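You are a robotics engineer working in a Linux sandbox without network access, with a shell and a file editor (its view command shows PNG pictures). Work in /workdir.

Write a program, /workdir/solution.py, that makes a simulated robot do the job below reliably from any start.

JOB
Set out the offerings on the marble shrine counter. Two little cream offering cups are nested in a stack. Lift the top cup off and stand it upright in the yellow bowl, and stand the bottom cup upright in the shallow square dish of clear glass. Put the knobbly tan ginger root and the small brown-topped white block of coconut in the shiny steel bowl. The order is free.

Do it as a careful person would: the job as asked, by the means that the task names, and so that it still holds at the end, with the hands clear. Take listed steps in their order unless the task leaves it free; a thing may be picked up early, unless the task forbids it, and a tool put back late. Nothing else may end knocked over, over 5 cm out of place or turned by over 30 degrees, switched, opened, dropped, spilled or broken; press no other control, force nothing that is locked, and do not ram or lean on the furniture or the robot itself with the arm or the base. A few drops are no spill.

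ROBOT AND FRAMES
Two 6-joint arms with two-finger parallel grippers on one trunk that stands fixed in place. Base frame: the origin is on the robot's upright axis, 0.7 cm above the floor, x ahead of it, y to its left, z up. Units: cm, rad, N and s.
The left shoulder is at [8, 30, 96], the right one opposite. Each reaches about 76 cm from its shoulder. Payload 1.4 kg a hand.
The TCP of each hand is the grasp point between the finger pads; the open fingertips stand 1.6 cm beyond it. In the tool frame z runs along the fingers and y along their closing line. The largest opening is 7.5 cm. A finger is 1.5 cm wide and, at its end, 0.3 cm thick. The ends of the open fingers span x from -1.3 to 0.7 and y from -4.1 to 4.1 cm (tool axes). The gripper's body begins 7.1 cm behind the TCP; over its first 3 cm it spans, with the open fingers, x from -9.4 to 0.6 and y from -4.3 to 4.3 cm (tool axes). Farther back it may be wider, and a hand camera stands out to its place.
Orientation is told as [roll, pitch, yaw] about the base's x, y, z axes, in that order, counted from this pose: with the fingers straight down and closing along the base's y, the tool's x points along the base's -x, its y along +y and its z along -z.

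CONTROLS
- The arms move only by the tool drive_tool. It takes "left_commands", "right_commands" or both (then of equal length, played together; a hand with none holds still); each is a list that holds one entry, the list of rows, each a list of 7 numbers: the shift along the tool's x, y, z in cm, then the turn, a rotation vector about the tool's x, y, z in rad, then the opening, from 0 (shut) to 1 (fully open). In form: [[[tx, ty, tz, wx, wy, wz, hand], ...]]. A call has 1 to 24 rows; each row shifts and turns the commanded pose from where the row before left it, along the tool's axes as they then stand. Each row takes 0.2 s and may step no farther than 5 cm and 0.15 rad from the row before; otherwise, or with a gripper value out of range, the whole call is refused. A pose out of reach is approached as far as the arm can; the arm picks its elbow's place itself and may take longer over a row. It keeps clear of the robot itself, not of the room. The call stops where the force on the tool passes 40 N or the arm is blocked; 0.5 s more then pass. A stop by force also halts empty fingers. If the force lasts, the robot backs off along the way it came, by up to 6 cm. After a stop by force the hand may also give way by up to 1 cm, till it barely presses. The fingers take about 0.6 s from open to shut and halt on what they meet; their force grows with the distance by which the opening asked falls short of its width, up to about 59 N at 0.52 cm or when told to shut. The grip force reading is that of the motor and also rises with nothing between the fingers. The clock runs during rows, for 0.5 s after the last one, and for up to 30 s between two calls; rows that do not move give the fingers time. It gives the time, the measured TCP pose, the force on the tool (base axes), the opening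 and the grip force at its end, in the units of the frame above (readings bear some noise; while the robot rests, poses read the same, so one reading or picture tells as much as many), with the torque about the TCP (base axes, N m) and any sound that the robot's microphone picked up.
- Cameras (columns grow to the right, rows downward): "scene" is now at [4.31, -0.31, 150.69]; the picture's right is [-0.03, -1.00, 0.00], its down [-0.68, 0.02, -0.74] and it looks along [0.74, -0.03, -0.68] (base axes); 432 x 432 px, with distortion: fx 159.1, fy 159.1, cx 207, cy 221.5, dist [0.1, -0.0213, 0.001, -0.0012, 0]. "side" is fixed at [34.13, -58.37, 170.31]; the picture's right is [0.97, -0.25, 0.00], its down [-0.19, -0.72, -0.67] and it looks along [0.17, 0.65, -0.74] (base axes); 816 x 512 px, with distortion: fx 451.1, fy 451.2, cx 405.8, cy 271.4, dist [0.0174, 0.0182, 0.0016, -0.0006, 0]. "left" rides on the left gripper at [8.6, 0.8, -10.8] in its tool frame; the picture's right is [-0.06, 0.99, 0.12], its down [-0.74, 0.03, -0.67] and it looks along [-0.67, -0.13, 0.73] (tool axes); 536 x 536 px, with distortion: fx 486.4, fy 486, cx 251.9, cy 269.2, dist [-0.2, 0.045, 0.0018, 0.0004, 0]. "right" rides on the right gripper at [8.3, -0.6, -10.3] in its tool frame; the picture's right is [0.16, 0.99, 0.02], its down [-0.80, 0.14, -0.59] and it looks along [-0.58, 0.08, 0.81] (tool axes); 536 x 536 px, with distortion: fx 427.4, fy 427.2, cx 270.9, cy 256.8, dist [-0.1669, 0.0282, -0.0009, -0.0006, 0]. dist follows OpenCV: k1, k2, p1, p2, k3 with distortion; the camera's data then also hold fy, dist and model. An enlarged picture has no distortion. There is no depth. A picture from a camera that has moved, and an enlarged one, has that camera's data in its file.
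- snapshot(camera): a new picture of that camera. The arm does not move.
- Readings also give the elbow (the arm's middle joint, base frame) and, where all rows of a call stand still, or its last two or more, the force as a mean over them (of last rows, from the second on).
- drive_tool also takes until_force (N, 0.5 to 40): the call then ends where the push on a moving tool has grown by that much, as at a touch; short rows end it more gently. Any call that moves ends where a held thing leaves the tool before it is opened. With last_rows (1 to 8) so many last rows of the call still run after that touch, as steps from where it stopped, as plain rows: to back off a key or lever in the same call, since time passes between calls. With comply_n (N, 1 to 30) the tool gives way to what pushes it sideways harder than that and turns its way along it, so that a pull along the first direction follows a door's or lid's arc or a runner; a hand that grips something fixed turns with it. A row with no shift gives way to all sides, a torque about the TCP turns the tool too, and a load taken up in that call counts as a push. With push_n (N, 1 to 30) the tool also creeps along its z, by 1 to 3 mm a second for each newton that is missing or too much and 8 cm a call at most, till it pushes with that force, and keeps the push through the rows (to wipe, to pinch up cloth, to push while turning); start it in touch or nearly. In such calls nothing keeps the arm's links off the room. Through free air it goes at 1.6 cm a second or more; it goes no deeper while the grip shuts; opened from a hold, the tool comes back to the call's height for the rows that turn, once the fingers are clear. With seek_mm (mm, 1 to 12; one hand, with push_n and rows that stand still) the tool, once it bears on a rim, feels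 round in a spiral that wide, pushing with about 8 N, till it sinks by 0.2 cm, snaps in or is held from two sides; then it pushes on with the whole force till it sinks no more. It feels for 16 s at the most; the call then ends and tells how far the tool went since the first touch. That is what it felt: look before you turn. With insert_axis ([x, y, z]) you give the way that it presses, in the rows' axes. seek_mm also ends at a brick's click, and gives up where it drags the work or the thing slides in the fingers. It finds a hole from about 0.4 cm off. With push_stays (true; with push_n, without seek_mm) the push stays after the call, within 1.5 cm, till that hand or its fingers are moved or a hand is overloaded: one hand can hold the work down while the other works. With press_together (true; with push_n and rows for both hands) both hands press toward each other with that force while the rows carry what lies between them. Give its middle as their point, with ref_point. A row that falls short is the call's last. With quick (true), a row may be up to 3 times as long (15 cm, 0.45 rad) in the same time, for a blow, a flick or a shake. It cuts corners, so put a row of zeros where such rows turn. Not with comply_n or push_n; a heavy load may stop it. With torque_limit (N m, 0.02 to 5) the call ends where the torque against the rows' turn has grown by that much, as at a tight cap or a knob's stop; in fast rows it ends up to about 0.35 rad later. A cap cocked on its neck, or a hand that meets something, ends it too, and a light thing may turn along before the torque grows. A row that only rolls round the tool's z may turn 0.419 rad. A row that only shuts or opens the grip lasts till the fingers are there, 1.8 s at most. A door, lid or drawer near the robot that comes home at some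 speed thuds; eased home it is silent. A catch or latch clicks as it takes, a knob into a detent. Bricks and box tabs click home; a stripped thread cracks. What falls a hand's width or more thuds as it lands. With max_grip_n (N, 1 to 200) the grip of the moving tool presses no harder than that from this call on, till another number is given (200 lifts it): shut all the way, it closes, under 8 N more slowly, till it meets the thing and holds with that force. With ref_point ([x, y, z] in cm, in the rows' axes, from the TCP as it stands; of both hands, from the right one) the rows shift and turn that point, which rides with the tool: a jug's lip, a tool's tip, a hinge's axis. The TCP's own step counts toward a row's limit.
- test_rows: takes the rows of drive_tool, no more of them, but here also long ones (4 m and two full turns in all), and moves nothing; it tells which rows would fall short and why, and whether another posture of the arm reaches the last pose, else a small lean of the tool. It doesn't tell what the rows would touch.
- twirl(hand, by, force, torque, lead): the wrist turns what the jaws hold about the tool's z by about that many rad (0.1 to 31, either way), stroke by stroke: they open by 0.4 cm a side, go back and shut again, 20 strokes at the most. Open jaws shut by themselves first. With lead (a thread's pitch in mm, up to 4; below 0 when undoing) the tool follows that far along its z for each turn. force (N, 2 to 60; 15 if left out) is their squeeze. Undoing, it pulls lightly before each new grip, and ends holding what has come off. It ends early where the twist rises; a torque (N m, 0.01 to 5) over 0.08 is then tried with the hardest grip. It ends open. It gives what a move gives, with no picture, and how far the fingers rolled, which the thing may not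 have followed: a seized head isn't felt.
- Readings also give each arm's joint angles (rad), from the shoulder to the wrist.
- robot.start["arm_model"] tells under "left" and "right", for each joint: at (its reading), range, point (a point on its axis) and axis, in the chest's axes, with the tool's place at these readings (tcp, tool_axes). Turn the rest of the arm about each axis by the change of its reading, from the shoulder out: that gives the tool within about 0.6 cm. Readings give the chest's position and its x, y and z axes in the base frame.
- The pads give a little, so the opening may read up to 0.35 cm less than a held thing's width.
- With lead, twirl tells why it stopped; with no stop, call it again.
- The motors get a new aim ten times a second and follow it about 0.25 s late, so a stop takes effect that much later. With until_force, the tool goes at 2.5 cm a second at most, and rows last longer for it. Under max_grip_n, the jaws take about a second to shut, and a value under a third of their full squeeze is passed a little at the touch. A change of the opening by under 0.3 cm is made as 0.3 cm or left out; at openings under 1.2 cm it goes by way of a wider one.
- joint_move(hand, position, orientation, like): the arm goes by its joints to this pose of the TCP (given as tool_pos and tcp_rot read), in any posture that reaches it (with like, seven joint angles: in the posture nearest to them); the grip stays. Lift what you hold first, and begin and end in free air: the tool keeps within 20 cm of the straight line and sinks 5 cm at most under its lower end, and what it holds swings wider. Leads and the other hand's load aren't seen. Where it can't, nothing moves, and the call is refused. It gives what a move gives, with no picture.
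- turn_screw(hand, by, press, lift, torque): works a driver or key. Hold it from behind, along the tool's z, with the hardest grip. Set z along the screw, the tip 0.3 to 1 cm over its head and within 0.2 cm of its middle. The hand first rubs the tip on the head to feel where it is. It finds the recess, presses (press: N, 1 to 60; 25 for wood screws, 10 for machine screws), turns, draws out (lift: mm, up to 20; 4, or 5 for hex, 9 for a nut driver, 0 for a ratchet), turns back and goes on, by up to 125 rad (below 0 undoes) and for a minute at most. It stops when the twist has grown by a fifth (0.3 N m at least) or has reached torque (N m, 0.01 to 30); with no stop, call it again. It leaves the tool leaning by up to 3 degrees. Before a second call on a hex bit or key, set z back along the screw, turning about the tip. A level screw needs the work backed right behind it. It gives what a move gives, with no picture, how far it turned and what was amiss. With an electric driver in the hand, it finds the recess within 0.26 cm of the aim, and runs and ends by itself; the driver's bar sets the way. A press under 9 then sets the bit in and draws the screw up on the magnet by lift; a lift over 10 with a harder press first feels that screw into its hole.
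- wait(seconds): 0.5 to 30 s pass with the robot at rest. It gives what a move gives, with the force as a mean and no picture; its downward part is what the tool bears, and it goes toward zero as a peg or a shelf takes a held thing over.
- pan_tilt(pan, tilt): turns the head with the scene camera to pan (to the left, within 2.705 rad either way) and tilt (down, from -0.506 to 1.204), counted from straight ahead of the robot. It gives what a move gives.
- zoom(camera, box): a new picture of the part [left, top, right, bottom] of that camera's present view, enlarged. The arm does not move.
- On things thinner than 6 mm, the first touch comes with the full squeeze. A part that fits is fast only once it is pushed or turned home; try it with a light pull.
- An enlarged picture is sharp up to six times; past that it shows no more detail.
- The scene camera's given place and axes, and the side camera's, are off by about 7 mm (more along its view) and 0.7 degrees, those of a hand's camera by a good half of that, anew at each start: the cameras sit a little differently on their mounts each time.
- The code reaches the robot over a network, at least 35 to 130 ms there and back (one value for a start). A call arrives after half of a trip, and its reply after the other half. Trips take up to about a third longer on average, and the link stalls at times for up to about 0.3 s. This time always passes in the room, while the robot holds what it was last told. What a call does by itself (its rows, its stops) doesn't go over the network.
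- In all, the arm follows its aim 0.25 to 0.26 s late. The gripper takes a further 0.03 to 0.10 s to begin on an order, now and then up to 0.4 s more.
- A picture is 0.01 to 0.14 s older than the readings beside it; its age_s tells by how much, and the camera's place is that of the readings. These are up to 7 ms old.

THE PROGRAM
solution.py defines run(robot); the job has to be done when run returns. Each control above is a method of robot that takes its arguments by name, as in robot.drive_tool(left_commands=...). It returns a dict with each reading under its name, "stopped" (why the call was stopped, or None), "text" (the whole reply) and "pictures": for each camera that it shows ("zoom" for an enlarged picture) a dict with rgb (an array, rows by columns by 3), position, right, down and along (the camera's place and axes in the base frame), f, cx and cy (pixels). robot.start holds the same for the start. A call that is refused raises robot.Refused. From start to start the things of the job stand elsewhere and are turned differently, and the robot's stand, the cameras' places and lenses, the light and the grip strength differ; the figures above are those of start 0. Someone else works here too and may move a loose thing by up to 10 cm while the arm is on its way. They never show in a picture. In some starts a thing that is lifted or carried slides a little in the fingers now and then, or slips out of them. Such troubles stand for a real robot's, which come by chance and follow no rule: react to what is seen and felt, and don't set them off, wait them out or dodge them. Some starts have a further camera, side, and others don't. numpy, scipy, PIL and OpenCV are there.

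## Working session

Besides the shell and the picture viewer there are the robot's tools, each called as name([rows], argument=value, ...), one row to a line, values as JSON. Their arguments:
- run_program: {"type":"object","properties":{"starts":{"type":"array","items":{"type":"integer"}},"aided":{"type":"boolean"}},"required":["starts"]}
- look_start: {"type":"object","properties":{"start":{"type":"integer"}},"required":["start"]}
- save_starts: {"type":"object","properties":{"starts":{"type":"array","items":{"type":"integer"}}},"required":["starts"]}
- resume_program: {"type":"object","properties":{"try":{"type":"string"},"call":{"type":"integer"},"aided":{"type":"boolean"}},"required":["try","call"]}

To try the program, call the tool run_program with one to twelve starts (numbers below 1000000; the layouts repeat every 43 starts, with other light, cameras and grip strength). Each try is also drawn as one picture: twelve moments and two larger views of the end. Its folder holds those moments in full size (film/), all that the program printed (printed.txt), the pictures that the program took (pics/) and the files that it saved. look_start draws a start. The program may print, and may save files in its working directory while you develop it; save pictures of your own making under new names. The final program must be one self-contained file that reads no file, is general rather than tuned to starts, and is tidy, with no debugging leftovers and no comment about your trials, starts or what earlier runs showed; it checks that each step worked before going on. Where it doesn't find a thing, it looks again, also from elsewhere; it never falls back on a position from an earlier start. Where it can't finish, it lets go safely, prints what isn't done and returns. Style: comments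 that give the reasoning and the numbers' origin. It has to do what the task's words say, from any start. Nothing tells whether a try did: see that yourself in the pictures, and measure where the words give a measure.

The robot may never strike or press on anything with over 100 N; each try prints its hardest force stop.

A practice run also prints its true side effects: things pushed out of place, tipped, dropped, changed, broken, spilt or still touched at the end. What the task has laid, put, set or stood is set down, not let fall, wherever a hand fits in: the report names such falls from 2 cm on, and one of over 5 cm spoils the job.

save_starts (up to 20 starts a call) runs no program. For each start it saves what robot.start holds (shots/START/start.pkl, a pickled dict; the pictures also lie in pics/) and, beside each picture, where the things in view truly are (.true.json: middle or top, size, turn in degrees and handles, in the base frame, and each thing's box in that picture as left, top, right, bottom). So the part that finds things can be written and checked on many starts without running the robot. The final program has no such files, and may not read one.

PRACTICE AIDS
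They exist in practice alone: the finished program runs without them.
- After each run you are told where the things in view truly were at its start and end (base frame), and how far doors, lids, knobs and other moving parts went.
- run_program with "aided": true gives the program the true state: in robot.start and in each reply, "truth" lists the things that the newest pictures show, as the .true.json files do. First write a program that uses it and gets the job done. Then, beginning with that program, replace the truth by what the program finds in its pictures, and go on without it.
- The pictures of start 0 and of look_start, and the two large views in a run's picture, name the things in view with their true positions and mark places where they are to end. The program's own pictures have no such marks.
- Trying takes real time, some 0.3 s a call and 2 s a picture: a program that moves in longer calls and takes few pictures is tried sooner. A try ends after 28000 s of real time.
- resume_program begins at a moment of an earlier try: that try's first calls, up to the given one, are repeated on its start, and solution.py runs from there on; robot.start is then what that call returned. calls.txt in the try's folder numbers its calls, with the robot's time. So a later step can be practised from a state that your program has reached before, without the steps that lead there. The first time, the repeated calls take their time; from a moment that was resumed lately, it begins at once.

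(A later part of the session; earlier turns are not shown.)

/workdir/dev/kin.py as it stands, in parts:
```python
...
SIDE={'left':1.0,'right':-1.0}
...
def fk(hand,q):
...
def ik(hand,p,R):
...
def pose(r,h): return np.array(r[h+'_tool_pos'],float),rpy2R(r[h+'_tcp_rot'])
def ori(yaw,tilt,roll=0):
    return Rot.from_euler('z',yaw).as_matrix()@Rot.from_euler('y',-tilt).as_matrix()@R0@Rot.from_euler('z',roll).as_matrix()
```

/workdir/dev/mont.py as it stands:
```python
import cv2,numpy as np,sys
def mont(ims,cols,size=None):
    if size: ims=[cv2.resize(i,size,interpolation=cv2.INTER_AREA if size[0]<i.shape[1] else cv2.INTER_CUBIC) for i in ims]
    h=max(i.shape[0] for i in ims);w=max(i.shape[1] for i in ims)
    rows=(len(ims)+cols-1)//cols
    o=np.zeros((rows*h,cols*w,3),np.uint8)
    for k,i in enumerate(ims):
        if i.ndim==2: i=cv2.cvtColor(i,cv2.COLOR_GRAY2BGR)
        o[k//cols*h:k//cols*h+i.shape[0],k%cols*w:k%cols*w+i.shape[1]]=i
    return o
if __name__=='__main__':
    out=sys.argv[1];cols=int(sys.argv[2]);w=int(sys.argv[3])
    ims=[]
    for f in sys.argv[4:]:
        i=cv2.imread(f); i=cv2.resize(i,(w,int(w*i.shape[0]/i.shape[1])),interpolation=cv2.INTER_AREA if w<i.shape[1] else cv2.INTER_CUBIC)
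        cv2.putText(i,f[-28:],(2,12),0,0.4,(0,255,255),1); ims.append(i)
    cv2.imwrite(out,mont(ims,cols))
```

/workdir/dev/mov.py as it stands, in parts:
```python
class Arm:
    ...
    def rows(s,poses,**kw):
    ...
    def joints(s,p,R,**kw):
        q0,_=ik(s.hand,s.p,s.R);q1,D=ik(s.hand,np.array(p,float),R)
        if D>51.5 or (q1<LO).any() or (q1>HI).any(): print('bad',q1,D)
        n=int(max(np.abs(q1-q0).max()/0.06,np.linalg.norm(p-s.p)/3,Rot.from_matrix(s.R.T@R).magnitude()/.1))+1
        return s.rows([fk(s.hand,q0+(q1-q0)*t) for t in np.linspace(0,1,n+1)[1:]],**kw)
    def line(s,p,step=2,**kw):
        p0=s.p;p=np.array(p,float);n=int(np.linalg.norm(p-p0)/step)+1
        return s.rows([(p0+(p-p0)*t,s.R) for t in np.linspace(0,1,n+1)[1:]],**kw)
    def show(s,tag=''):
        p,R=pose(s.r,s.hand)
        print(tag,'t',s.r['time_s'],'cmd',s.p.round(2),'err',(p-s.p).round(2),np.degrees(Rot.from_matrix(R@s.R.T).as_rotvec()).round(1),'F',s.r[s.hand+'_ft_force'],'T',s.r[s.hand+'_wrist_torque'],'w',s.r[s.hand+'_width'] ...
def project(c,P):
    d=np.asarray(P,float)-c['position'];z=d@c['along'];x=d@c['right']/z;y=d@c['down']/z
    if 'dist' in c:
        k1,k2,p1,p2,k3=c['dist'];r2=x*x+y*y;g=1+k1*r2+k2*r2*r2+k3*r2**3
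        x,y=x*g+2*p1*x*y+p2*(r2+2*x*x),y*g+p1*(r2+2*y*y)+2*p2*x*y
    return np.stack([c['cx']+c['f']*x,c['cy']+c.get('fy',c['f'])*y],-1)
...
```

run_program(starts=[0], aided=true)

```text
start 0: the program ran to its end; ended at 63 s after 57 calls; force stops 0; side effects: none; picture: runs/004_start0/film.png
truly, at the start (base frame, cm): offering cup middle [56.4, -3.5, 97.3], turned -174.0 degrees; yellow dish middle [67.2, -5.9, 97.4], turned 78.0 degrees; offering cup middle [56.4, -3.5, 96.1], turned -174.0 degrees; glass ashtray middle [56.4, -30.9, 95.7], turned 178.0 degrees; fresh ginger root middle [56.5, 27.2, 95.4], turned -103.0 degrees; weighing bowl middle [66.1, 13.5, 97.1], turned -99.0 degrees; dried coconut piece middle [59.4, 41.8, 95.1], turned -78.0 degrees; incense bowl middle [55.7, 54.6, 98.9], turned -175.0 degrees; pagoda ornament middle [68.6, 36.5, 105.8], turned -175.0 degrees; pagoda ornament middle [77.7, -25.8, 109.8], turned -127.0 degrees
truly, at the end (base frame, cm): offering cup middle [56.4, -3.5, 97.3], turned -174.0 degrees; yellow dish middle [67.2, -5.9, 97.4], turned 78.0 degrees; offering cup middle [56.4, -3.5, 96.1], turned -174.0 degrees; glass ashtray middle [56.4, -30.9, 95.7], turned 178.0 degrees; fresh ginger root middle [56.5, 27.2, 95.4], turned -103.0 degrees; weighing bowl middle [66.1, 13.5, 97.1], turned -99.0 degrees; dried coconut piece middle [59.4, 41.8, 95.1], turned -78.0 degrees; pagoda ornament middle [77.7, -25.8, 109.8], turned -127.0 degrees; incense bowl middle [55.7, 54.6, 98.9], turned -175.0 degrees; pagoda ornament middle [79.9, -54.5, 115.6], turned -130.0 degrees; pagoda ornament middle [68.6, 36.5, 105.8], turned -175.0 degrees
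  1.  ] [ 0.1 -0.6  0.3] F [1.2, 0.0, 2.3] T [0.0, 0.1, 0.04] w 7.49 0.0
   camz 7.493806085370309
cam t 50.2 cmd [ 70. -17. 107.] err [ 0.01 -0.13  0.79] [ 0.  -0.3  0.2] F [-1.8, -1.2, 2.6] T [-0.01, 0.1, 0.01] w 7.49 0.1
   camz 6.841644784067995
cam t 51.0 cmd [ 70.  -17.  106.5] err [-0.02 -0.12  0.78] [-0.  -0.2  0.2] F [2.7, 0.3, 2.1] T [0.0, 0.09, -0.01] w 7.49 0.1
   camz 6.3548268830506345
cam t 51.8 cmd [ 70. -17. 106.] err [ 0.   -0.11  0.83] [ 0.  -0.3  0.2] F [0.5, -0.8, 1.8] T [0.01, 0.09, 0.04] w 7.49 0.1
   camz 5.881644784067987
cam t 52.5 cmd [ 70.  -17.  105.5] err [ 0.03 -0.12  0.95] [ 0.  -0.3  0.2] F [-0.4, 0.0, 2.6] T [-0.06, 0.09, 0.04] w 7.49 0.0
   camz 5.501644784067992
cam t 53.3 cmd [ 70. -17. 105.] err [-0.02 -0.12  0.93] [ 0.  -0.3  0.2] F [3.2, 1.3, 2.8] T [0.0, 0.08, 0.05] w 7.49 0.1
   camz 4.981644784067996
cam t 54.1 cmd [ 70.  -17.  104.5] err [-0.06 -0.12  0.93] [ 0.  -0.4  0.1] F [0.7, -0.3, 2.9] T [0.03, 0.09, 0.01] w 7.49 0.1
   camz 4.4700637013148
cam t 54.9 cmd [ 70. -17. 104.] err [-0.01 -0.14  0.98] [ 0.1 -0.5  0.1] F [1.7, 0.7, 3.0] T [-0.01, 0.12, 0.02] w 7.49 0.3
   camz 3.996921527190068
cam t 55.6 cmd [ 70.  -17.  103.5] err [ 0.03 -0.1   0.98] [ 0.  -0.4  0.2] F [0.0, -0.4, 1.7] T [-0.01, 0.07, 0.05] w 7.49 0.1
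   camz 3.520063701314797
cam t 56.4 cmd [ 70. -17. 103.] err [ 0.11 -0.09  1.04] [ 0.  -0.3  0.2] F [-0.8, -0.7, 1.6] T [-0.03, 0.06, 0.05] w 7.49 0.1
   camz 3.091644784067995
cam t 57.2 cmd [ 70.  -17.  102.5] err [ 0.09 -0.07  1.05] [ 0.  -0.3  0.2] F [0.5, -0.5, 1.6] T [-0.02, 0.07, 0.04] w 7.49 0.0
   camz 2.601644784067986
cam t 58.0 cmd [ 70. -17. 102.] err [ 0.1  -0.07  1.12] [ 0.  -0.3  0.2] F [0.3, -0.3, 1.8] T [-0.01, 0.1, 0.05] w 7.49 0.1
   camz 2.1716447840679933
cam t 58.7 cmd [ 70.  -17.  101.5] err [ 0.15 -0.07  1.07] [ 0.  -0.4  0.2] F [0.1, 0.1, 2.1] T [0.01, 0.08, 0.01] w 7.49 0.0
   camz 1.610063701314786
cam t 59.5 cmd [ 70. -17. 101.] err [ 0.16 -0.07  1.36] [ 0.1 -0.8  0.2] F [1.1, 0.7, 2.5] T [-0.03, 0.1, 0.03] w 7.49 0.0
   camz 1.3191832479432293
cam t 60.3 cmd [ 70.  -17.  100.5] err [ 0.19 -0.06  1.99] [ 0.2 -1.4  0.2] F [2.1, -0.5, 4.5] T [-0.12, 0.54, 0.03] w 7.49 0.0
   camz 1.322914885681925
cam t 61.0 cmd [ 70. -17. 100.] err [ 0.26 -0.03  2.6 ] [ 0.3 -2.   0.2] F [-2.1, -0.9, 6.1] T [-0.22, 1.01, 0.05] w 7.49 0.1
   camz 1.3188336765542914
 t 62.8 cmd [ 70. -17. 108.] err [ 0.31  0.02 -1.22] [-0.3  1.1  0.3] F [-1.5, -1.1, -2.4] T [0.02, -0.12, 0.02] w 7.49 0.2
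```

```bash
cd /workdir; head -40 runs/004_start0/printed.txt; ls runs/004_start0/pics/*png; python3 dev/mont.py dev/m.png 5 400 $(ls runs/004_start0/pics/*.png | tail -n +5)
```

```text
/workdir/runs/004_start0 True
 t 4.8 cmd [ 30. -30. 112.] err [-0.01 -0.04  0.14] [-0.   0.1  0.2] F [-0.4, 1.0, 0.6] T [-0.02, 0.04, -0.04] w 7.49 0.1
zero t 5.6 cmd [ 30. -30. 112.] err [-0.01 -0.02  0.15] [-0.   0.   0.2] F [-0.4, -0.2, 2.2] T [0.01, 0.06, 0.06] w 7.49 0.0
zero t 6.3 cmd [ 30. -30. 112.] err [-0.01 -0.02  0.15] [-0.   0.   0.2] F [0.8, 0.1, 2.2] T [0.0, 0.03, 0.01] w 7.49 0.0
up t 7.1 cmd [ 30.   -30.   112.15] err [ 0.01  0.03 -0.02] [-0.   0.1  0.3] F [-0.7, -0.6, 0.7] T [0.01, 0.03, 0.02] w 7.49 0.1
up t 7.9 cmd [ 30.  -30.  112.3] err [-0.    0.04 -0.16] [-0.1  0.1  0.2] F [-0.3, -0.7, -0.9] T [-0.02, -0.02, 0.04] w 7.49 0.1
up t 8.7 cmd [ 30.   -30.   112.45] err [ 0.02  0.04 -0.29] [-0.1  0.1  0.2] F [-0.6, -2.1, -2.5] T [-0.01, -0.04, 0.04] w 7.49 0.0
up t 9.4 cmd [ 30.  -30.  112.6] err [ 0.05  0.04 -0.22] [-0.1 -0.1  0.3] F [-0.6, -1.9, -3.5] T [0.04, -0.08, 0.03] w 7.49 0.1
up t 10.2 cmd [ 30.   -30.   112.75] err [ 0.02 -0.01 -0.13] [-0.1 -0.2  0.2] F [-0.7, -0.2, -3.3] T [0.0, -0.05, 0.04] w 7.49 0.1
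up t 11.0 cmd [ 30.  -30.  112.9] err [-0.01  0.05 -0.12] [-0.1 -0.2  0.2] F [-0.6, -0.7, -3.3] T [0.0, -0.04, 0.05] w 7.49 0.1
dn t 11.8 cmd [ 30.   -30.   112.75] err [-0.02 -0.03  0.05] [ 0.  -0.3  0.2] F [-1.3, 0.6, -1.3] T [0.01, -0.01, -0.03] w 7.49 0.2
dn t 12.6 cmd [ 30.  -30.  112.6] err [-0.05 -0.05  0.24] [ 0.  -0.4  0.1] F [-0.4, 0.6, 2.0] T [-0.01, 0.02, -0.01] w 7.49 0.1
dn t 13.3 cmd [ 30.   -30.   112.45] err [-0.06 -0.01  0.3 ] [-0.1 -0.3  0.1] F [0.7, 0.4, 1.7] T [-0.03, 0.04, 0.01] w 7.49 0.0
dn t 14.1 cmd [ 30.  -30.  112.3] err [-0.12 -0.02  0.09] [-0.   0.2  0.3] F [1.3, -0.6, 3.0] T [-0.01, 0.04, 0.02] w 7.49 0.0
dn t 14.9 cmd [ 30.   -30.   112.15] err [-0.11 -0.05  0.03] [-0.   0.3  0.2] F [1.5, 0.8, 2.8] T [-0.04, 0.11, -0.03] w 7.49 0.1
dn t 15.7 cmd [ 30. -30. 112.] err [-0.13 -0.01  0.03] [-0.1  0.2  0.1] F [0.3, 0.1, 3.1] T [-0.01, 0.06, -0.01] w 7.49 0.0
[-0.04416922  0.05535463  1.97143694 -1.47746565  0.29399376 -0.4453477 ] 33.47056193278152
 t 26.1 cmd [ 50.05 -28.93 135.27] err [ 0.01  0.01 -0.07] [ 0.6  0.5 -0. ] F [-2.8, 0.0, 0.8] T [0.08, 0.13, 0.01] w 7.49 0.1
shut t 27.5 cmd [ 50.05 -28.93 135.27] err [ 0.04 -0.03 -0.12] [ 0.6  0.5 -0. ] F [-2.3, 0.6, -0.9] T [0.06, 0.03, 0.0] w 0.0 43.6
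open t 29.1 cmd [ 50.05 -28.93 135.27] err [ 0.05 -0.04 -0.12] [ 0.6  0.5 -0. ] F [-2.3, 1.2, 0.0] T [0.02, 0.02, 0.01] w 7.49 0.1
[-0.13621328  0.36957635  1.72127153 -1.56754365  0.34105422  2.77952372] 38.109409884371225
[ 0.00997883  0.26277523  1.87345541 -1.57369047  0.26541222 -2.06399626] 35.35379682296795
[-0.20495932  0.18133108  1.8220194  -1.50246903  0.37475217  1.27270737] 36.30881697940611
 t 36.2 cmd [ 50.05 -28.93 135.27] err [-0.08  0.27 -0.02] [ 0.3  0.2 -0.2] F [-2.6, 0.9, -1.5] T [0.02, -0.06, -0.02] w 7.49 0.0
shut t 37.5 cmd [ 50.05 -28.93 135.27] err [-0.07  0.25  0.  ] [ 0.3 -0.  -0.1] F [-1.4, 0.9, -0.7] T [0.02, -0.04, 0.02] w 0.0 43.1
open t 38.9 cmd [ 50.05 -28.93 135.27] err [-0.08  0.25  0.  ] [ 0.3 -0.  -0. ] F [-3.8, 1.9, -1.5] T [0.02, -0.01, -0.07] w 7.49 0.0
 t 45.3 cmd [ 50. -22. 115.] err [ 0.25 -0.02 -0.04] [0.1 0.2 0.1] F [-1.0, -2.1, -2.8] T [0.09, -0.1, 0.05] w 7.49 0.0
 t 48.6 cmd [ 70. -17. 108.] err [-0.27 -0.16  0.05] [-0.2  0.7  0.2] F [-11.7, -3.6, -3.4] T [0.01, 0.06, 0.05] w 7.49 0.1
cam t 49.4 cmd [ 70.  -17.  107.5] err [-0.05 -0.15  1.  ] [ 0.1 -0.6  0.3] F [1.2, 0.0, 2.3] T [0.0, 0.1, 0.04] w 7.49 0.0
   camz 7.493806085370309
cam t 50.2 cmd [ 70. -17. 107.] err [ 0.01 -0.13  0.79] [ 0.  -0.3  0.2] F [-1.8, -1.2, 2.6] T [-0.01, 0.1, 0.01] w 7.49 0.1
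   camz 6.841644784067995
cam t 51.0 cmd [ 70.  -17.  106.5] err [-0.02 -0.12  0.78] [-0.  -0.2  0.2] F [2.7, 0.3, 2.1] T [0.0, 0.09, -0.01] w 7.49 0.1
   camz 6.3548268830506345
cam t 51.8 cmd [ 70. -17. 106.] err [ 0.   -0.11  0.83] [ 0.  -0.3  0.2] F [0.5, -0.8, 1.8] T [0.01, 0.09, 0.04] w 7.49 0.1
   camz 5.881644784067987
cam t 52.5 cmd [ 70.  -17.  105.5] err [ 0.03 -0.12  0.95] [ 0.  -0.3  0.2] F [-0.4, 0.0, 2.6] T [-0.06, 0.09, 0.04] w 7.49 0.0
   camz 5.501644784067992
cam t 53.3 cmd [ 70. -17. 105.] err [-0.02 -0.12  0.93] [ 0.  -0.3  0.2] F [3.2, 1.3, 2.8] T [0.0, 0.08, 0.05] w 7.49 0.1
   camz 4.981644784067996
runs/004_start0/pics/000_left.png
runs/004_start0/pics/000_right.png
runs/004_start0/pics/000_scene.png
runs/004_start0/pics/000_side.png
runs/004_start0/pics/020_scene.png
runs/004_start0/pics/024_zoom.png
runs/004_start0/pics/025_zoom.png
runs/004_start0/pics/027_zoom.png
runs/004_start0/pics/028_zoom.png
runs/004_start0/pics/030_right.png
runs/004_start0/pics/035_zoom.png
runs/004_start0/pics/036_zoom.png
runs/004_start0/pics/038_zoom.png
runs/004_start0/pics/039_zoom.png
runs/004_start0/pics/040_right.png
runs/004_start0/pics/065_zoom.png
runs/004_start0/pics/066_right.png
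```

View /workdir/dev/m.png

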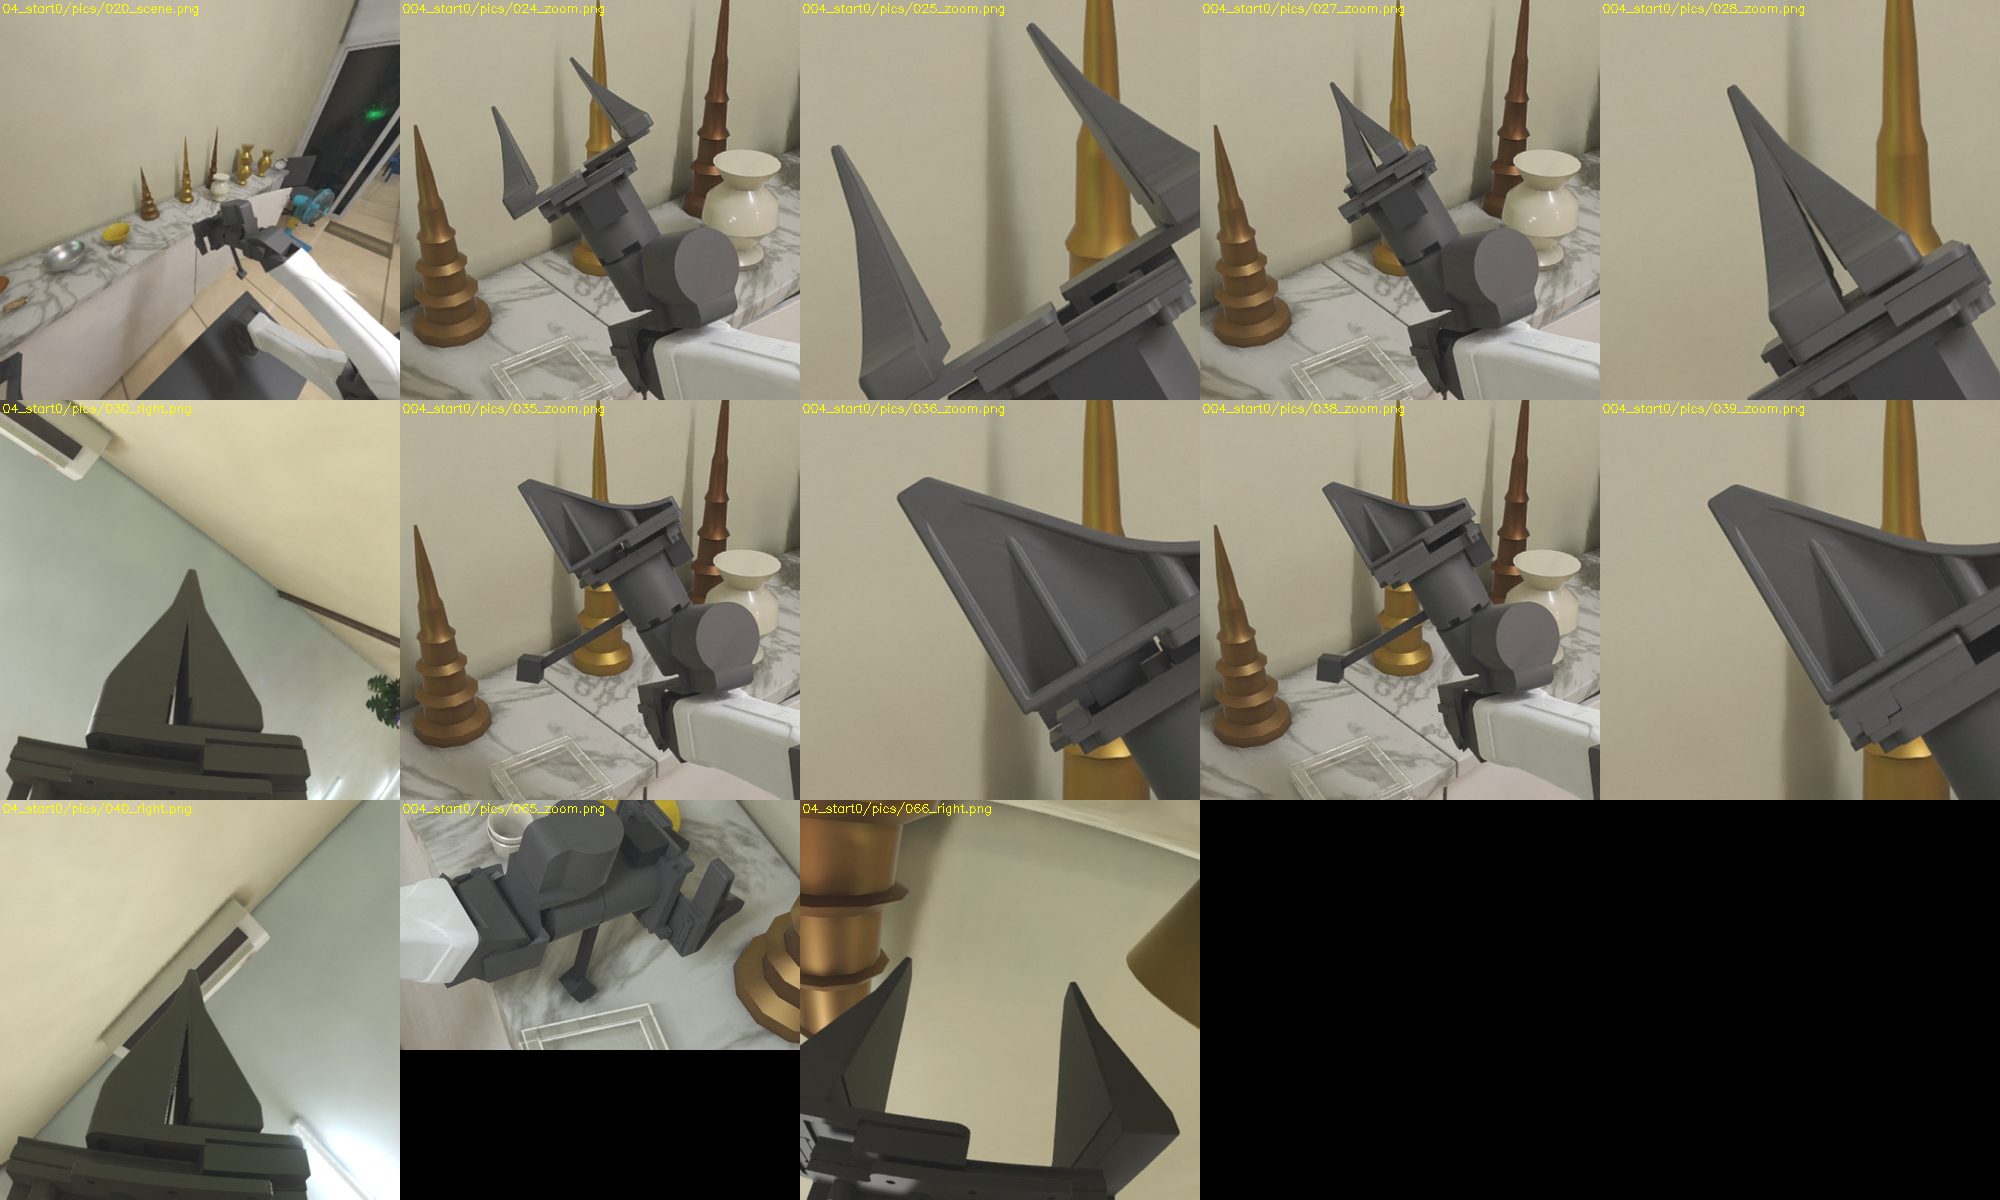

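```bash
cd /workdir/dev; cat > util.py <<'E'
import json,cv2,numpy as np
from mont import mont
def load(path):
    c=json.load(open(path[:-4]+'.json'))
    for k in ['position','right','down','along','dist']:
        if k in c: c[k]=np.array(c[k],float)
    c['rgb']=cv2.imread(path)[...,::-1].copy();return c
E
cat > g.py <<'E'
from kin import *
from util import *
exec(open('mov.py').read())
def ortho(f,q,ax,off,rng,sc):
    c=load('../runs/004_start0/pics/'+f);p,R=fk('right',q)
    a=np.arange(rng[0],rng[1],1/sc);z=np.arange(rng[3],rng[2],-1/sc)
    A,Z=np.meshgrid(a,z);P=p+A[...,None]*R[:,ax]+Z[...,None]*R[:,2]+off*R[:,1-ax]
    uv=project(c,P).astype(np.float32);im=cv2.remap(c['rgb'][...,::-1].copy(),uv[...,0],uv[...,1],cv2.INTER_CUBIC)
    st=1 if sc>40 else 2
    for i in range(rng[0],rng[1],st):
        x=int((i-rng[0])*sc);cv2.line(im,(x,0),(x,2000),(0,255,0) if i else (0,0,255),1);cv2.putText(im,str(i),(x+2,12),0,.4,(0,255,255))
    for i in range(rng[2],rng[3],st):
        y=int((rng[3]-i)*sc);cv2.line(im,(0,y),(2000,y),(0,255,0) if i else (0,0,255),1);cv2.putText(im,str(i),(2,y-2),0,.4,(0,255,255))
    return im
q1=[-0.04416922,0.05535463,1.97143694,-1.47746565,0.29399376,-0.4453477];q2=[-0.20495932,0.18133108,1.8220194,-1.50246903,0.37475217,1.27270737]
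cv2.imwrite('m.png',mont([ortho('039_zoom.png',q2,0,0,(-8,3,-8,3),55),ortho('028_zoom.png',q1,1,-.5,(-5,6,-8,3),55),ortho('025_zoom.png',q1,1,-.5,(-7,7,-8,3),43),
 ortho('038_zoom.png',q2,0,0,(-18,14,-28,4),19),ortho('024_zoom.png',q1,1,-4,(-16,16,-28,4),19),ortho('027_zoom.png',q1,1,-4,(-16,16,-28,4),19)],3))
E
python3 g.py
```

```text
(no output)
```

View /workdir/dev/m.png

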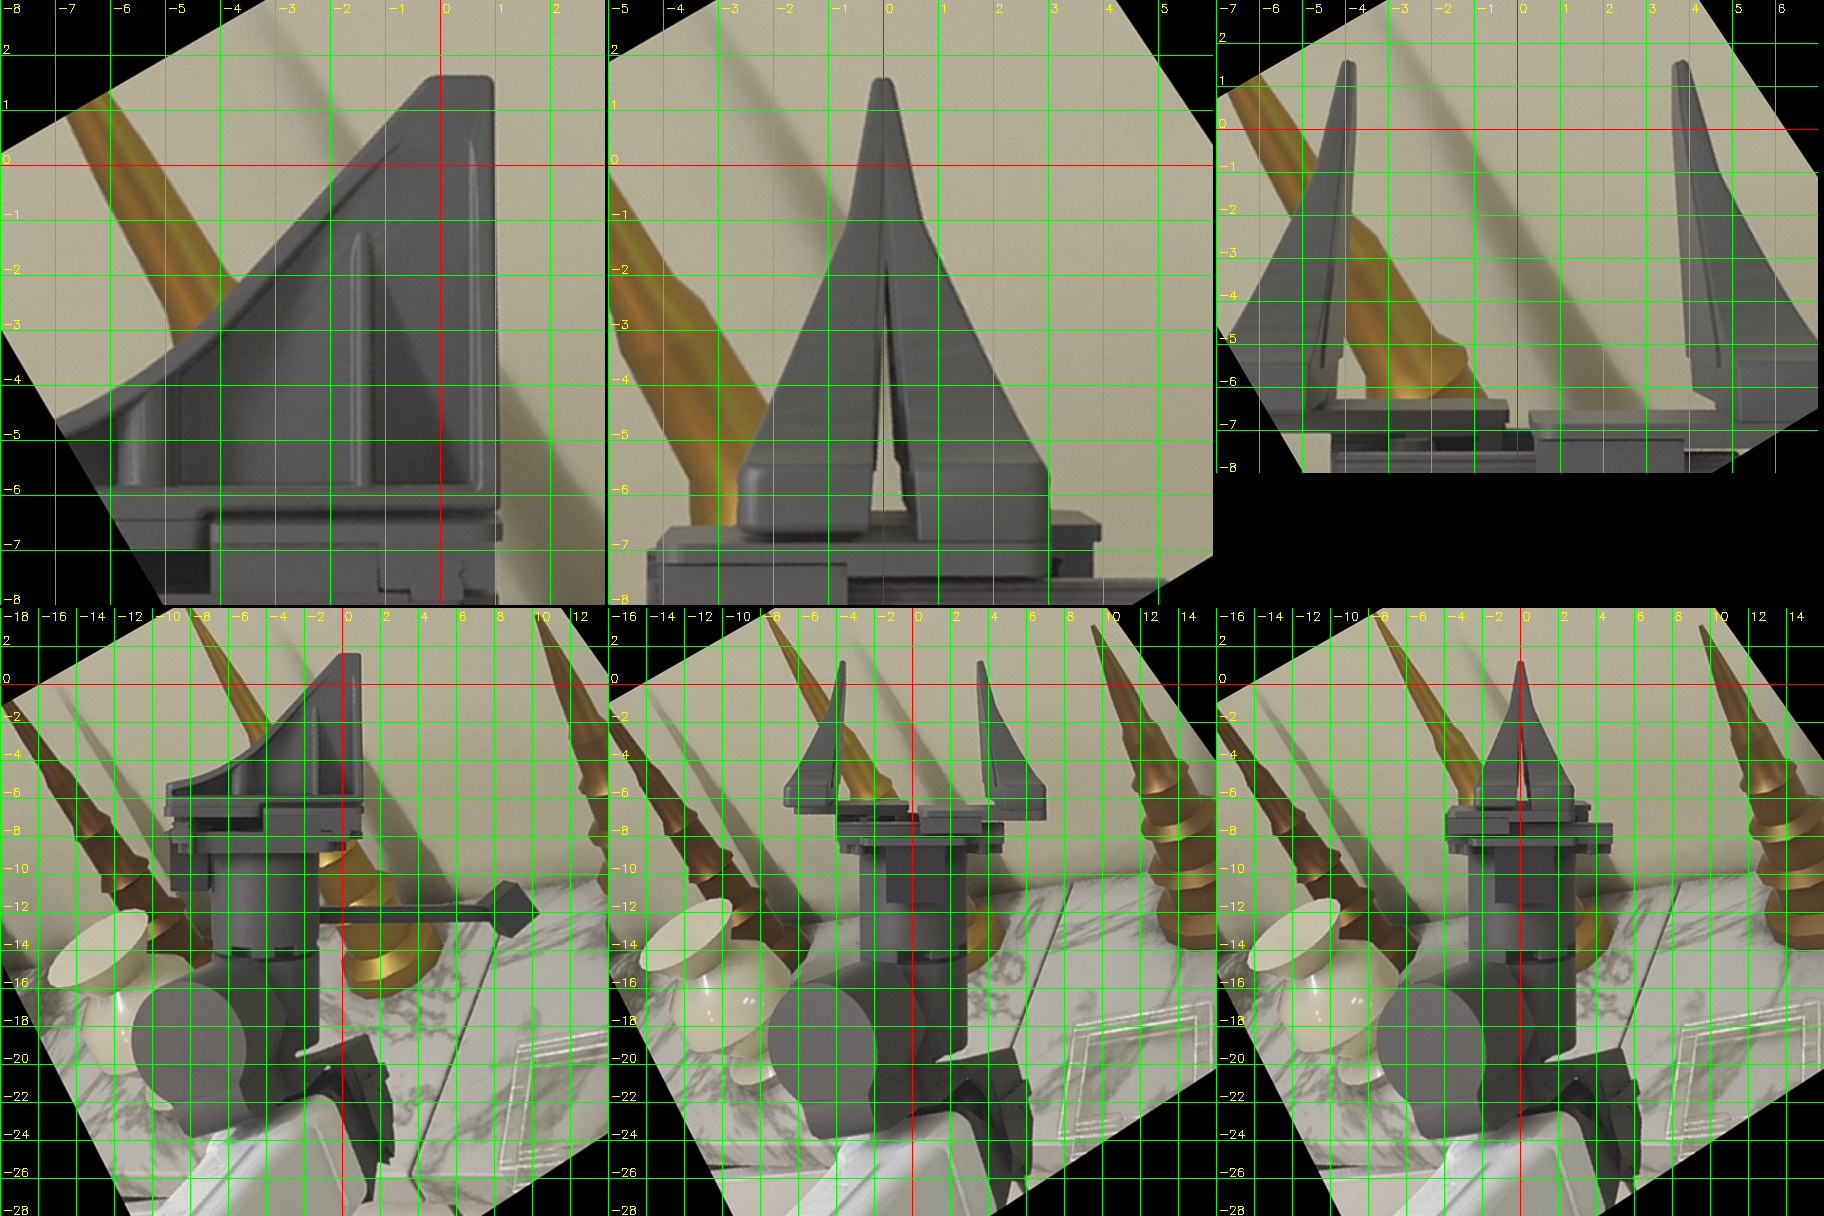

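```bash
cd /workdir; cat > dev/e2.py <<'E'
def run(robot):
    import pickle
    rad=np.radians;T={}
    for t in robot.start['truth']:
        if t['name'] not in T: T[t['name']]=t
    z0=T['yellow dish']['foot_top_z'][0];log=[]
    def qm(a):
        j=a.r[a.hand+'_joint angles'];s=SIDE[a.hand]
        return np.array([-s*j[0],j[1],j[3],j[4],s*(j[5]-np.pi/2),-s*j[6]])
    rng=np.random.default_rng(0)
    for hand,names in [('right',['offering cup','yellow dish','glass ashtray']),('left',['fresh ginger root','dried coconut piece','weighing bowl'])]:
        a=Arm(robot,hand);s=SIDE[hand]
        a.joints([26,30*s,100],ori(0,rad(10)))
        a.joints([36,30*s,112],ori(0,rad(50)))
        for n in names:
            c=np.array(T[n]['centre']);az=np.arctan2(c[1]-30*s,c[0]-6);u=np.array([np.cos(az),np.sin(az),0])
            for back,h in ([(8,13),(0,12)] if n[0] in 'ygw' else [(8,13),(5,8)]):
                p=c-back*u;p[2]=z0+h
                for th in range(40,90,2):
                    q,D=ik(hand,p,ori(az,rad(th)))
                    if D<50.8 and q[3]>-1.5 and q[3]<1.5:break
                a.joints(p,ori(az,rad(th)));a.show(n+str(th));robot.snapshot(camera=hand)
            if n[0] in 'yf':
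                for i in range(25):
                    q0,_=ik(hand,a.p,a.R)
                    q1=q+rng.normal(size=6)*.012
                    a.rows([fk(hand,q1)]*(1 if i<13 else 3));log.append((hand,q1,qm(a),a.p,pose(a.r,hand)[0]))
            p=c-8*u;p[2]=z0+14;a.joints(p,ori(az,rad(th+8)))
        a.joints([36,30*s,112],ori(0,rad(50)))
    pickle.dump(log,open('log.pkl','wb'))
E
cat dev/kin.py dev/mov.py dev/e2.py > solution.py
```

```text
(no output)
```

run_program(starts=[4,5,6], aided=true)

```text
start 4: the program ran to its end; ended at 102 s after 86 calls; force stops 0; side effects: none; picture: runs/005_start4/film.png
truly, at the start (base frame, cm): offering cup middle [56.8, -12.3, 97.5], turned 176.0 degrees; yellow dish middle [59.5, -31.5, 97.6], turned 162.0 degrees; offering cup middle [56.8, -12.3, 96.3], turned 176.0 degrees; glass ashtray middle [57.8, -46.9, 95.9], turned -122.0 degrees; fresh ginger root middle [65.0, 29.7, 95.6], turned -56.0 degrees; weighing bowl middle [57.8, 4.1, 97.3], turned -95.0 degrees; dried coconut piece middle [55.1, 22.0, 95.3], turned -145.0 degrees; incense bowl middle [64.8, 44.9, 99.1], turned -162.0 degrees; pagoda ornament middle [78.9, 20.7, 107.4], turned -172.0 degrees
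truly, at the end (base frame, cm): offering cup middle [56.8, -12.3, 97.5], turned 176.0 degrees; yellow dish middle [59.5, -31.5, 97.6], turned 162.0 degrees; offering cup middle [56.8, -12.3, 96.3], turned 176.0 degrees; glass ashtray middle [57.8, -46.9, 95.9], turned -122.0 degrees; fresh ginger root middle [65.0, 29.7, 95.6], turned -56.0 degrees; weighing bowl middle [56.8, -2.2, 97.3], turned -94.0 degrees; dried coconut piece middle [55.1, 22.0, 95.3], turned -145.0 degrees; incense bowl middle [64.8, 44.9, 99.1], turned -162.0 degrees; pagoda ornament middle [74.3, -39.9, 110.1], turned -179.0 degrees
offering cup40 t 7.0 cmd [ 49.25 -14.93 107.5 ] err [-0.46 -0.24 -0.3 ] [-0.   0.4 -0.1] F [-4.4, -1.6, -1.0] T [-0.02, 0.15, -0.03] w 7.5 0.1
offering cup40 t 8.2 cmd [ 52.08 -13.95 102.5 ] err [-0.29 -0.01  0.52] [ 0.3 -0.3  0.1] F [2.4, -0.7, 1.9] T [-0.02, 0.11, 0.03] w 7.5 0.0
yellow dish40 t 11.5 cmd [ 51.5  -31.28 107.5 ] err [ 0.09 -0.1   0.03] [ 0.1 -0.3 -0.3] F [-5.9, 0.7, -4.7] T [-0.05, -0.1, -0.05] w 7.5 0.0
yellow dish40 t 14.1 cmd [ 59.5 -31.5 106.5] err [-0.01 -0.11  0.27] [-0.  -0.4 -0.2] F [-8.6, 0.8, -4.3] T [-0.05, -0.07, -0.07] w 7.5 0.2
glass ashtray40 t 43.2 cmd [ 50.19 -44.42 107.5 ] err [-0.01 -0.14  0.13] [-0.3 -0.3 -0.4] F [-8.9, 3.5, -5.6] T [-0.08, -0.05, -0.04] w 7.5 0.0
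glass ashtray42 t 45.7 cmd [ 57.8 -46.9 106.5] err [ 0.03 -0.11 -0.06] [-0.1 -0.1  0. ] F [7.9, -3.6, 5.6] T [0.03, 0.08, 0.06] w 7.5 0.1
fresh ginger root40 t 60.7 cmd [ 57.    29.74 107.5 ] err [-0.2   0.11  0.36] [ 0.2 -0.7  0.3] F [-3.9, 0.3, -2.7] T [-0.02, -0.04, -0.01] w 7.5 0.1
fresh ginger root40 t 61.9 cmd [ 60.    29.73 102.5 ] err [-0.14  0.04  0.79] [ 0.1 -0.6  0.2] F [0.8, 1.9, 2.7] T [-0.03, 0.09, -0.04] w 7.5 0.0
dried coconut piece40 t 88.8 cmd [ 47.2   23.29 107.5 ] err [ 0.22  0.06 -0.1 ] [-0.2 -0.3  0.3] F [6.0, -0.9, 4.4] T [0.01, -0.02, -0.07] w 7.5 0.0
dried coconut piece40 t 90.3 cmd [ 50.17  22.8  102.5 ] err [-0.1   0.12  0.67] [-0.3 -0.8  0.2] F [-0.4, 0.8, 2.2] T [0.0, 0.1, -0.03] w 7.5 0.0
weighing bowl40 t 94.4 cmd [ 50.64   7.68 107.5 ] err [-0.05 -0.04  0.38] [-0.3 -0.6  0.2] F [-7.1, 4.6, -5.6] T [-0.06, -0.1, -0.07] w 7.5 0.1
weighing bowl48 t 96.2 cmd [ 57.8   4.1 106.5] err [-0.18  0.    0.45] [-0.1 -0.4  0.1] F [8.2, -2.5, 3.8] T [0.02, 0.12, -0.06] w 7.5 0.0

start 5: the program ran to its end; ended at 99 s after 86 calls; force stops 0; side effects: none; picture: runs/005_start5/film.png
truly, at the start (base frame, cm): offering cup middle [53.2, -10.5, 97.2], turned 180.0 degrees; yellow dish middle [58.3, -24.3, 97.2], turned -97.0 degrees; offering cup middle [53.2, -10.5, 96.0], turned 180.0 degrees; glass ashtray middle [52.6, -44.6, 95.4], turned 105.0 degrees; fresh ginger root middle [61.6, 24.9, 95.3], turned 107.0 degrees; weighing bowl middle [66.3, -1.3, 97.0], turned -105.0 degrees; dried coconut piece middle [56.6, 15.6, 95.0], turned 39.0 degrees; incense bowl middle [58.2, 45.6, 98.7], turned 126.0 degrees; pagoda ornament middle [73.3, 31.5, 105.9], turned 140.0 degrees; pagoda ornament middle [73.5, -29.1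, 108.5], turned 159.0 degrees
truly, at the end (base frame, cm): offering cup middle [53.2, -10.5, 97.2], turned 180.0 degrees; yellow dish middle [58.3, -24.3, 97.2], turned -97.0 degrees; offering cup middle [53.2, -10.5, 96.0], turned 180.0 degrees; glass ashtray middle [52.6, -44.6, 95.4], turned 105.0 degrees; fresh ginger root middle [61.6, 24.9, 95.3], turned 107.0 degrees; weighing bowl middle [66.3, -1.3, 97.0], turned -105.0 degrees; dried coconut piece middle [56.6, 15.6, 95.0], turned 39.0 degrees; incense bowl middle [58.2, 45.6, 98.7], turned 126.0 degrees; pagoda ornament middle [73.3, 31.5, 105.9], turned 140.0 degrees; pagoda ornament middle [73.5, -29.1, 108.5], turned 159.0 degrees; pagoda ornament middle [66.6, -59.0, 115.6], turned 133.0 degrees
offering cup40 t 6.5 cmd [ 45.81 -13.55 107.2 ] err [-0.4  -0.4  -0.37] [-0.2  0.5 -0.2] F [-3.3, -3.0, -2.4] T [-0.07, 0.12, 0.11] w 7.49 0.1
offering cup40 t 7.8 cmd [ 48.58 -12.41 102.2 ] err [-0.23 -0.08  0.56] [ 0.3 -0.4 -0.1] F [0.2, -0.2, 2.4] T [-0.01, 0.11, 0.01] w 7.49 0.0
yellow dish40 t 11.0 cmd [ 50.35 -25.17 107.2 ] err [-0.26  0.08  0.09] [ 0.1 -0.5  0.2] F [-3.6, -0.2, -2.8] T [0.06, -0.06, -0.05] w 7.49 0.0
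yellow dish40 t 13.4 cmd [ 58.3 -24.3 106.2] err [-0.22  0.12  0.35] [ 0.  -0.5  0. ] F [0.0, 0.3, 1.0] T [-0.04, 0.02, -0.01] w 7.49 0.0
glass ashtray40 t 42.2 cmd [ 44.97 -42.21 107.2 ] err [ 0.21 -0.02 -0.48] [ 0.1  0.2 -0.1] F [4.9, -0.3, 2.0] T [0.0, 0.04, -0.14] w 7.49 0.0
glass ashtray40 t 44.2 cmd [ 52.6 -44.6 106.2] err [-0.15  0.14 -0.02] [-0.1 -0.3  0.1] F [-7.4, 2.4, -4.3] T [-0.02, -0.03, 0.03] w 7.49 0.2
fresh ginger root40 t 55.8 cmd [ 53.63  25.63 107.2 ] err [0.01 0.27 0.22] [-0.  -0.6  0.2] F [-6.1, 1.5, -4.8] T [-0.06, -0.06, 0.01] w 7.49 0.0
fresh ginger root40 t 57.2 cmd [ 56.62  25.36 102.2 ] err [-0.13  0.2   0.7 ] [ 0.  -0.8  0.1] F [4.6, -0.1, 3.4] T [-0.03, 0.1, -0.01] w 7.49 0.0
dried coconut piece40 t 83.5 cmd [ 48.91  17.79 107.2 ] err [ 0.2   0.   -0.73] [0.1 0.7 0.1] F [-0.9, -0.4, -4.3] T [0.0, -0.08, 0.08] w 7.49 0.0
dried coconut piece40 t 84.7 cmd [ 51.79  16.97 102.2 ] err [-0.24  0.13  0.63] [-0.2 -0.5 -0. ] F [-1.4, 0.6, 1.1] T [-0.02, 0.09, 0.05] w 7.49 0.1
weighing bowl54 t 89.3 cmd [ 59.2    2.39 107.2 ] err [-0.08  0.24  0.37] [-0.3 -0.5  0.3] F [-10.7, 4.5, -6.4] T [-0.04, -0.11, 0.07] w 7.49 0.1
weighing bowl70 t 91.5 cmd [ 66.3  -1.3 106.2] err [-0.29  0.27  0.49] [ 0.1 -0.   0.1] F [-4.7, 3.3, -0.7] T [0.05, 0.08, 0.01] w 7.49 0.1

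start 6: the program ran to its end; ended at 98 s after 86 calls; force stops 0; side effects: none; picture: runs/005_start6/film.png
truly, at the start (base frame, cm): offering cup middle [55.2, -4.6, 97.4], turned 179.0 degrees; yellow dish middle [55.9, -18.3, 97.5], turned -12.0 degrees; offering cup middle [55.2, -4.6, 96.2], turned 179.0 degrees; glass ashtray middle [56.4, -33.3, 95.7], turned -87.0 degrees; fresh ginger root middle [63.2, 34.0, 95.5], turned -42.0 degrees; weighing bowl middle [64.5, 2.8, 97.2], turned -92.0 degrees; dried coconut piece middle [61.8, 22.8, 95.2], turned 108.0 degrees; incense bowl middle [61.3, 51.0, 99.0], turned -133.0 degrees; pagoda ornament middle [73.6, 34.3, 107.2], turned 141.0 degrees
truly, at the end (base frame, cm): offering cup middle [55.2, -4.6, 97.4], turned 179.0 degrees; yellow dish middle [55.9, -18.3, 97.5], turned -12.0 degrees; offering cup middle [55.2, -4.6, 96.2], turned 179.0 degrees; glass ashtray middle [56.4, -33.3, 95.7], turned -87.0 degrees; fresh ginger root middle [63.2, 34.0, 95.5], turned -42.0 degrees; weighing bowl middle [64.5, 2.8, 97.2], turned -92.0 degrees; dried coconut piece middle [61.8, 22.8, 95.2], turned 108.0 degrees; incense bowl middle [61.3, 51.0, 99.0], turned -133.0 degrees; pagoda ornament middle [73.6, 34.3, 107.2], turned 141.0 degrees; pagoda ornament middle [73.0, -20.8, 110.3], turned 157.0 degrees
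offering cup40 t 7.1 cmd [ 48.09  -8.27 107.4 ] err [-0.05 -0.11 -0.01] [ 0.  -0.1 -0.1] F [-4.8, -3.9, -4.7] T [0.05, 0.04, 0.09] w 7.5 0.0
offering cup40 t 8.3 cmd [ 50.76  -6.89 102.4 ] err [-0.17 -0.12  0.71] [ 0.4 -0.5 -0. ] F [0.3, -0.4, 2.8] T [-0.05, 0.13, 0.02] w 7.5 0.0
yellow dish40 t 11.2 cmd [ 48.11 -20.13 107.4 ] err [ 0.35 -0.   -0.3 ] [-0.1  0.2 -0.1] F [1.4, -0.1, -0.7] T [0.02, -0.08, -0.04] w 7.5 0.1
yellow dish40 t 13.4 cmd [ 55.9 -18.3 106.4] err [-0.02 -0.07  0.23] [ 0.  -0.4 -0.1] F [-6.7, -1.7, -4.2] T [-0.04, -0.07, -0.01] w 7.5 0.0
glass ashtray40 t 41.8 cmd [ 48.42 -32.78 107.4 ] err [-0.18 -0.03  0.1 ] [-0.1 -0.3 -0.1] F [-5.3, 0.3, -4.7] T [0.0, -0.06, -0.01] w 7.5 0.0
glass ashtray40 t 44.1 cmd [ 56.4 -33.3 106.4] err [-0.12 -0.08  0.16] [-0.1 -0.2 -0.1] F [-10.9, 1.2, -6.0] T [-0.01, -0.08, 0.04] w 7.5 0.1
fresh ginger root40 t 56.3 cmd [ 55.22  33.44 107.4 ] err [-0.1  -0.17  0.13] [ 0.  -0.6 -0.3] F [-6.5, -1.5, -5.7] T [0.01, -0.01, 0.0] w 7.5 0.1
fresh ginger root40 t 57.5 cmd [ 58.21  33.65 102.4 ] err [-0.25 -0.09  0.68] [ 0.1 -0.8 -0.2] F [2.9, -0.1, 2.9] T [-0.02, 0.09, 0.01] w 7.5 0.1
dried coconut piece40 t 84.1 cmd [ 53.87  23.82 107.4 ] err [-0.11  0.02  0.25] [-0.1 -0.4 -0. ] F [-9.9, 1.6, -6.3] T [-0.01, -0.12, -0.02] w 7.5 0.1
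dried coconut piece40 t 85.3 cmd [ 56.84  23.44 102.4 ] err [-0.17  0.2   0.8 ] [-0.2 -0.5  0.1] F [2.9, -1.2, 4.4] T [0.02, 0.08, 0.06] w 7.5 0.1
weighing bowl48 t 89.3 cmd [ 57.25   6.17 107.4 ] err [-0.27  0.16  0.25] [-0.1 -0.3 -0.1] F [-11.2, 4.5, -7.2] T [-0.05, -0.12, -0.02] w 7.5 0.0
weighing bowl62 t 91.1 cmd [ 64.5   2.8 106.4] err [-0.32  0.25  0.3 ] [ 0.1  0.1 -0.1] F [-12.9, 6.0, -6.3] T [0.03, 0.04, -0.02] w 7.5 0.0
```

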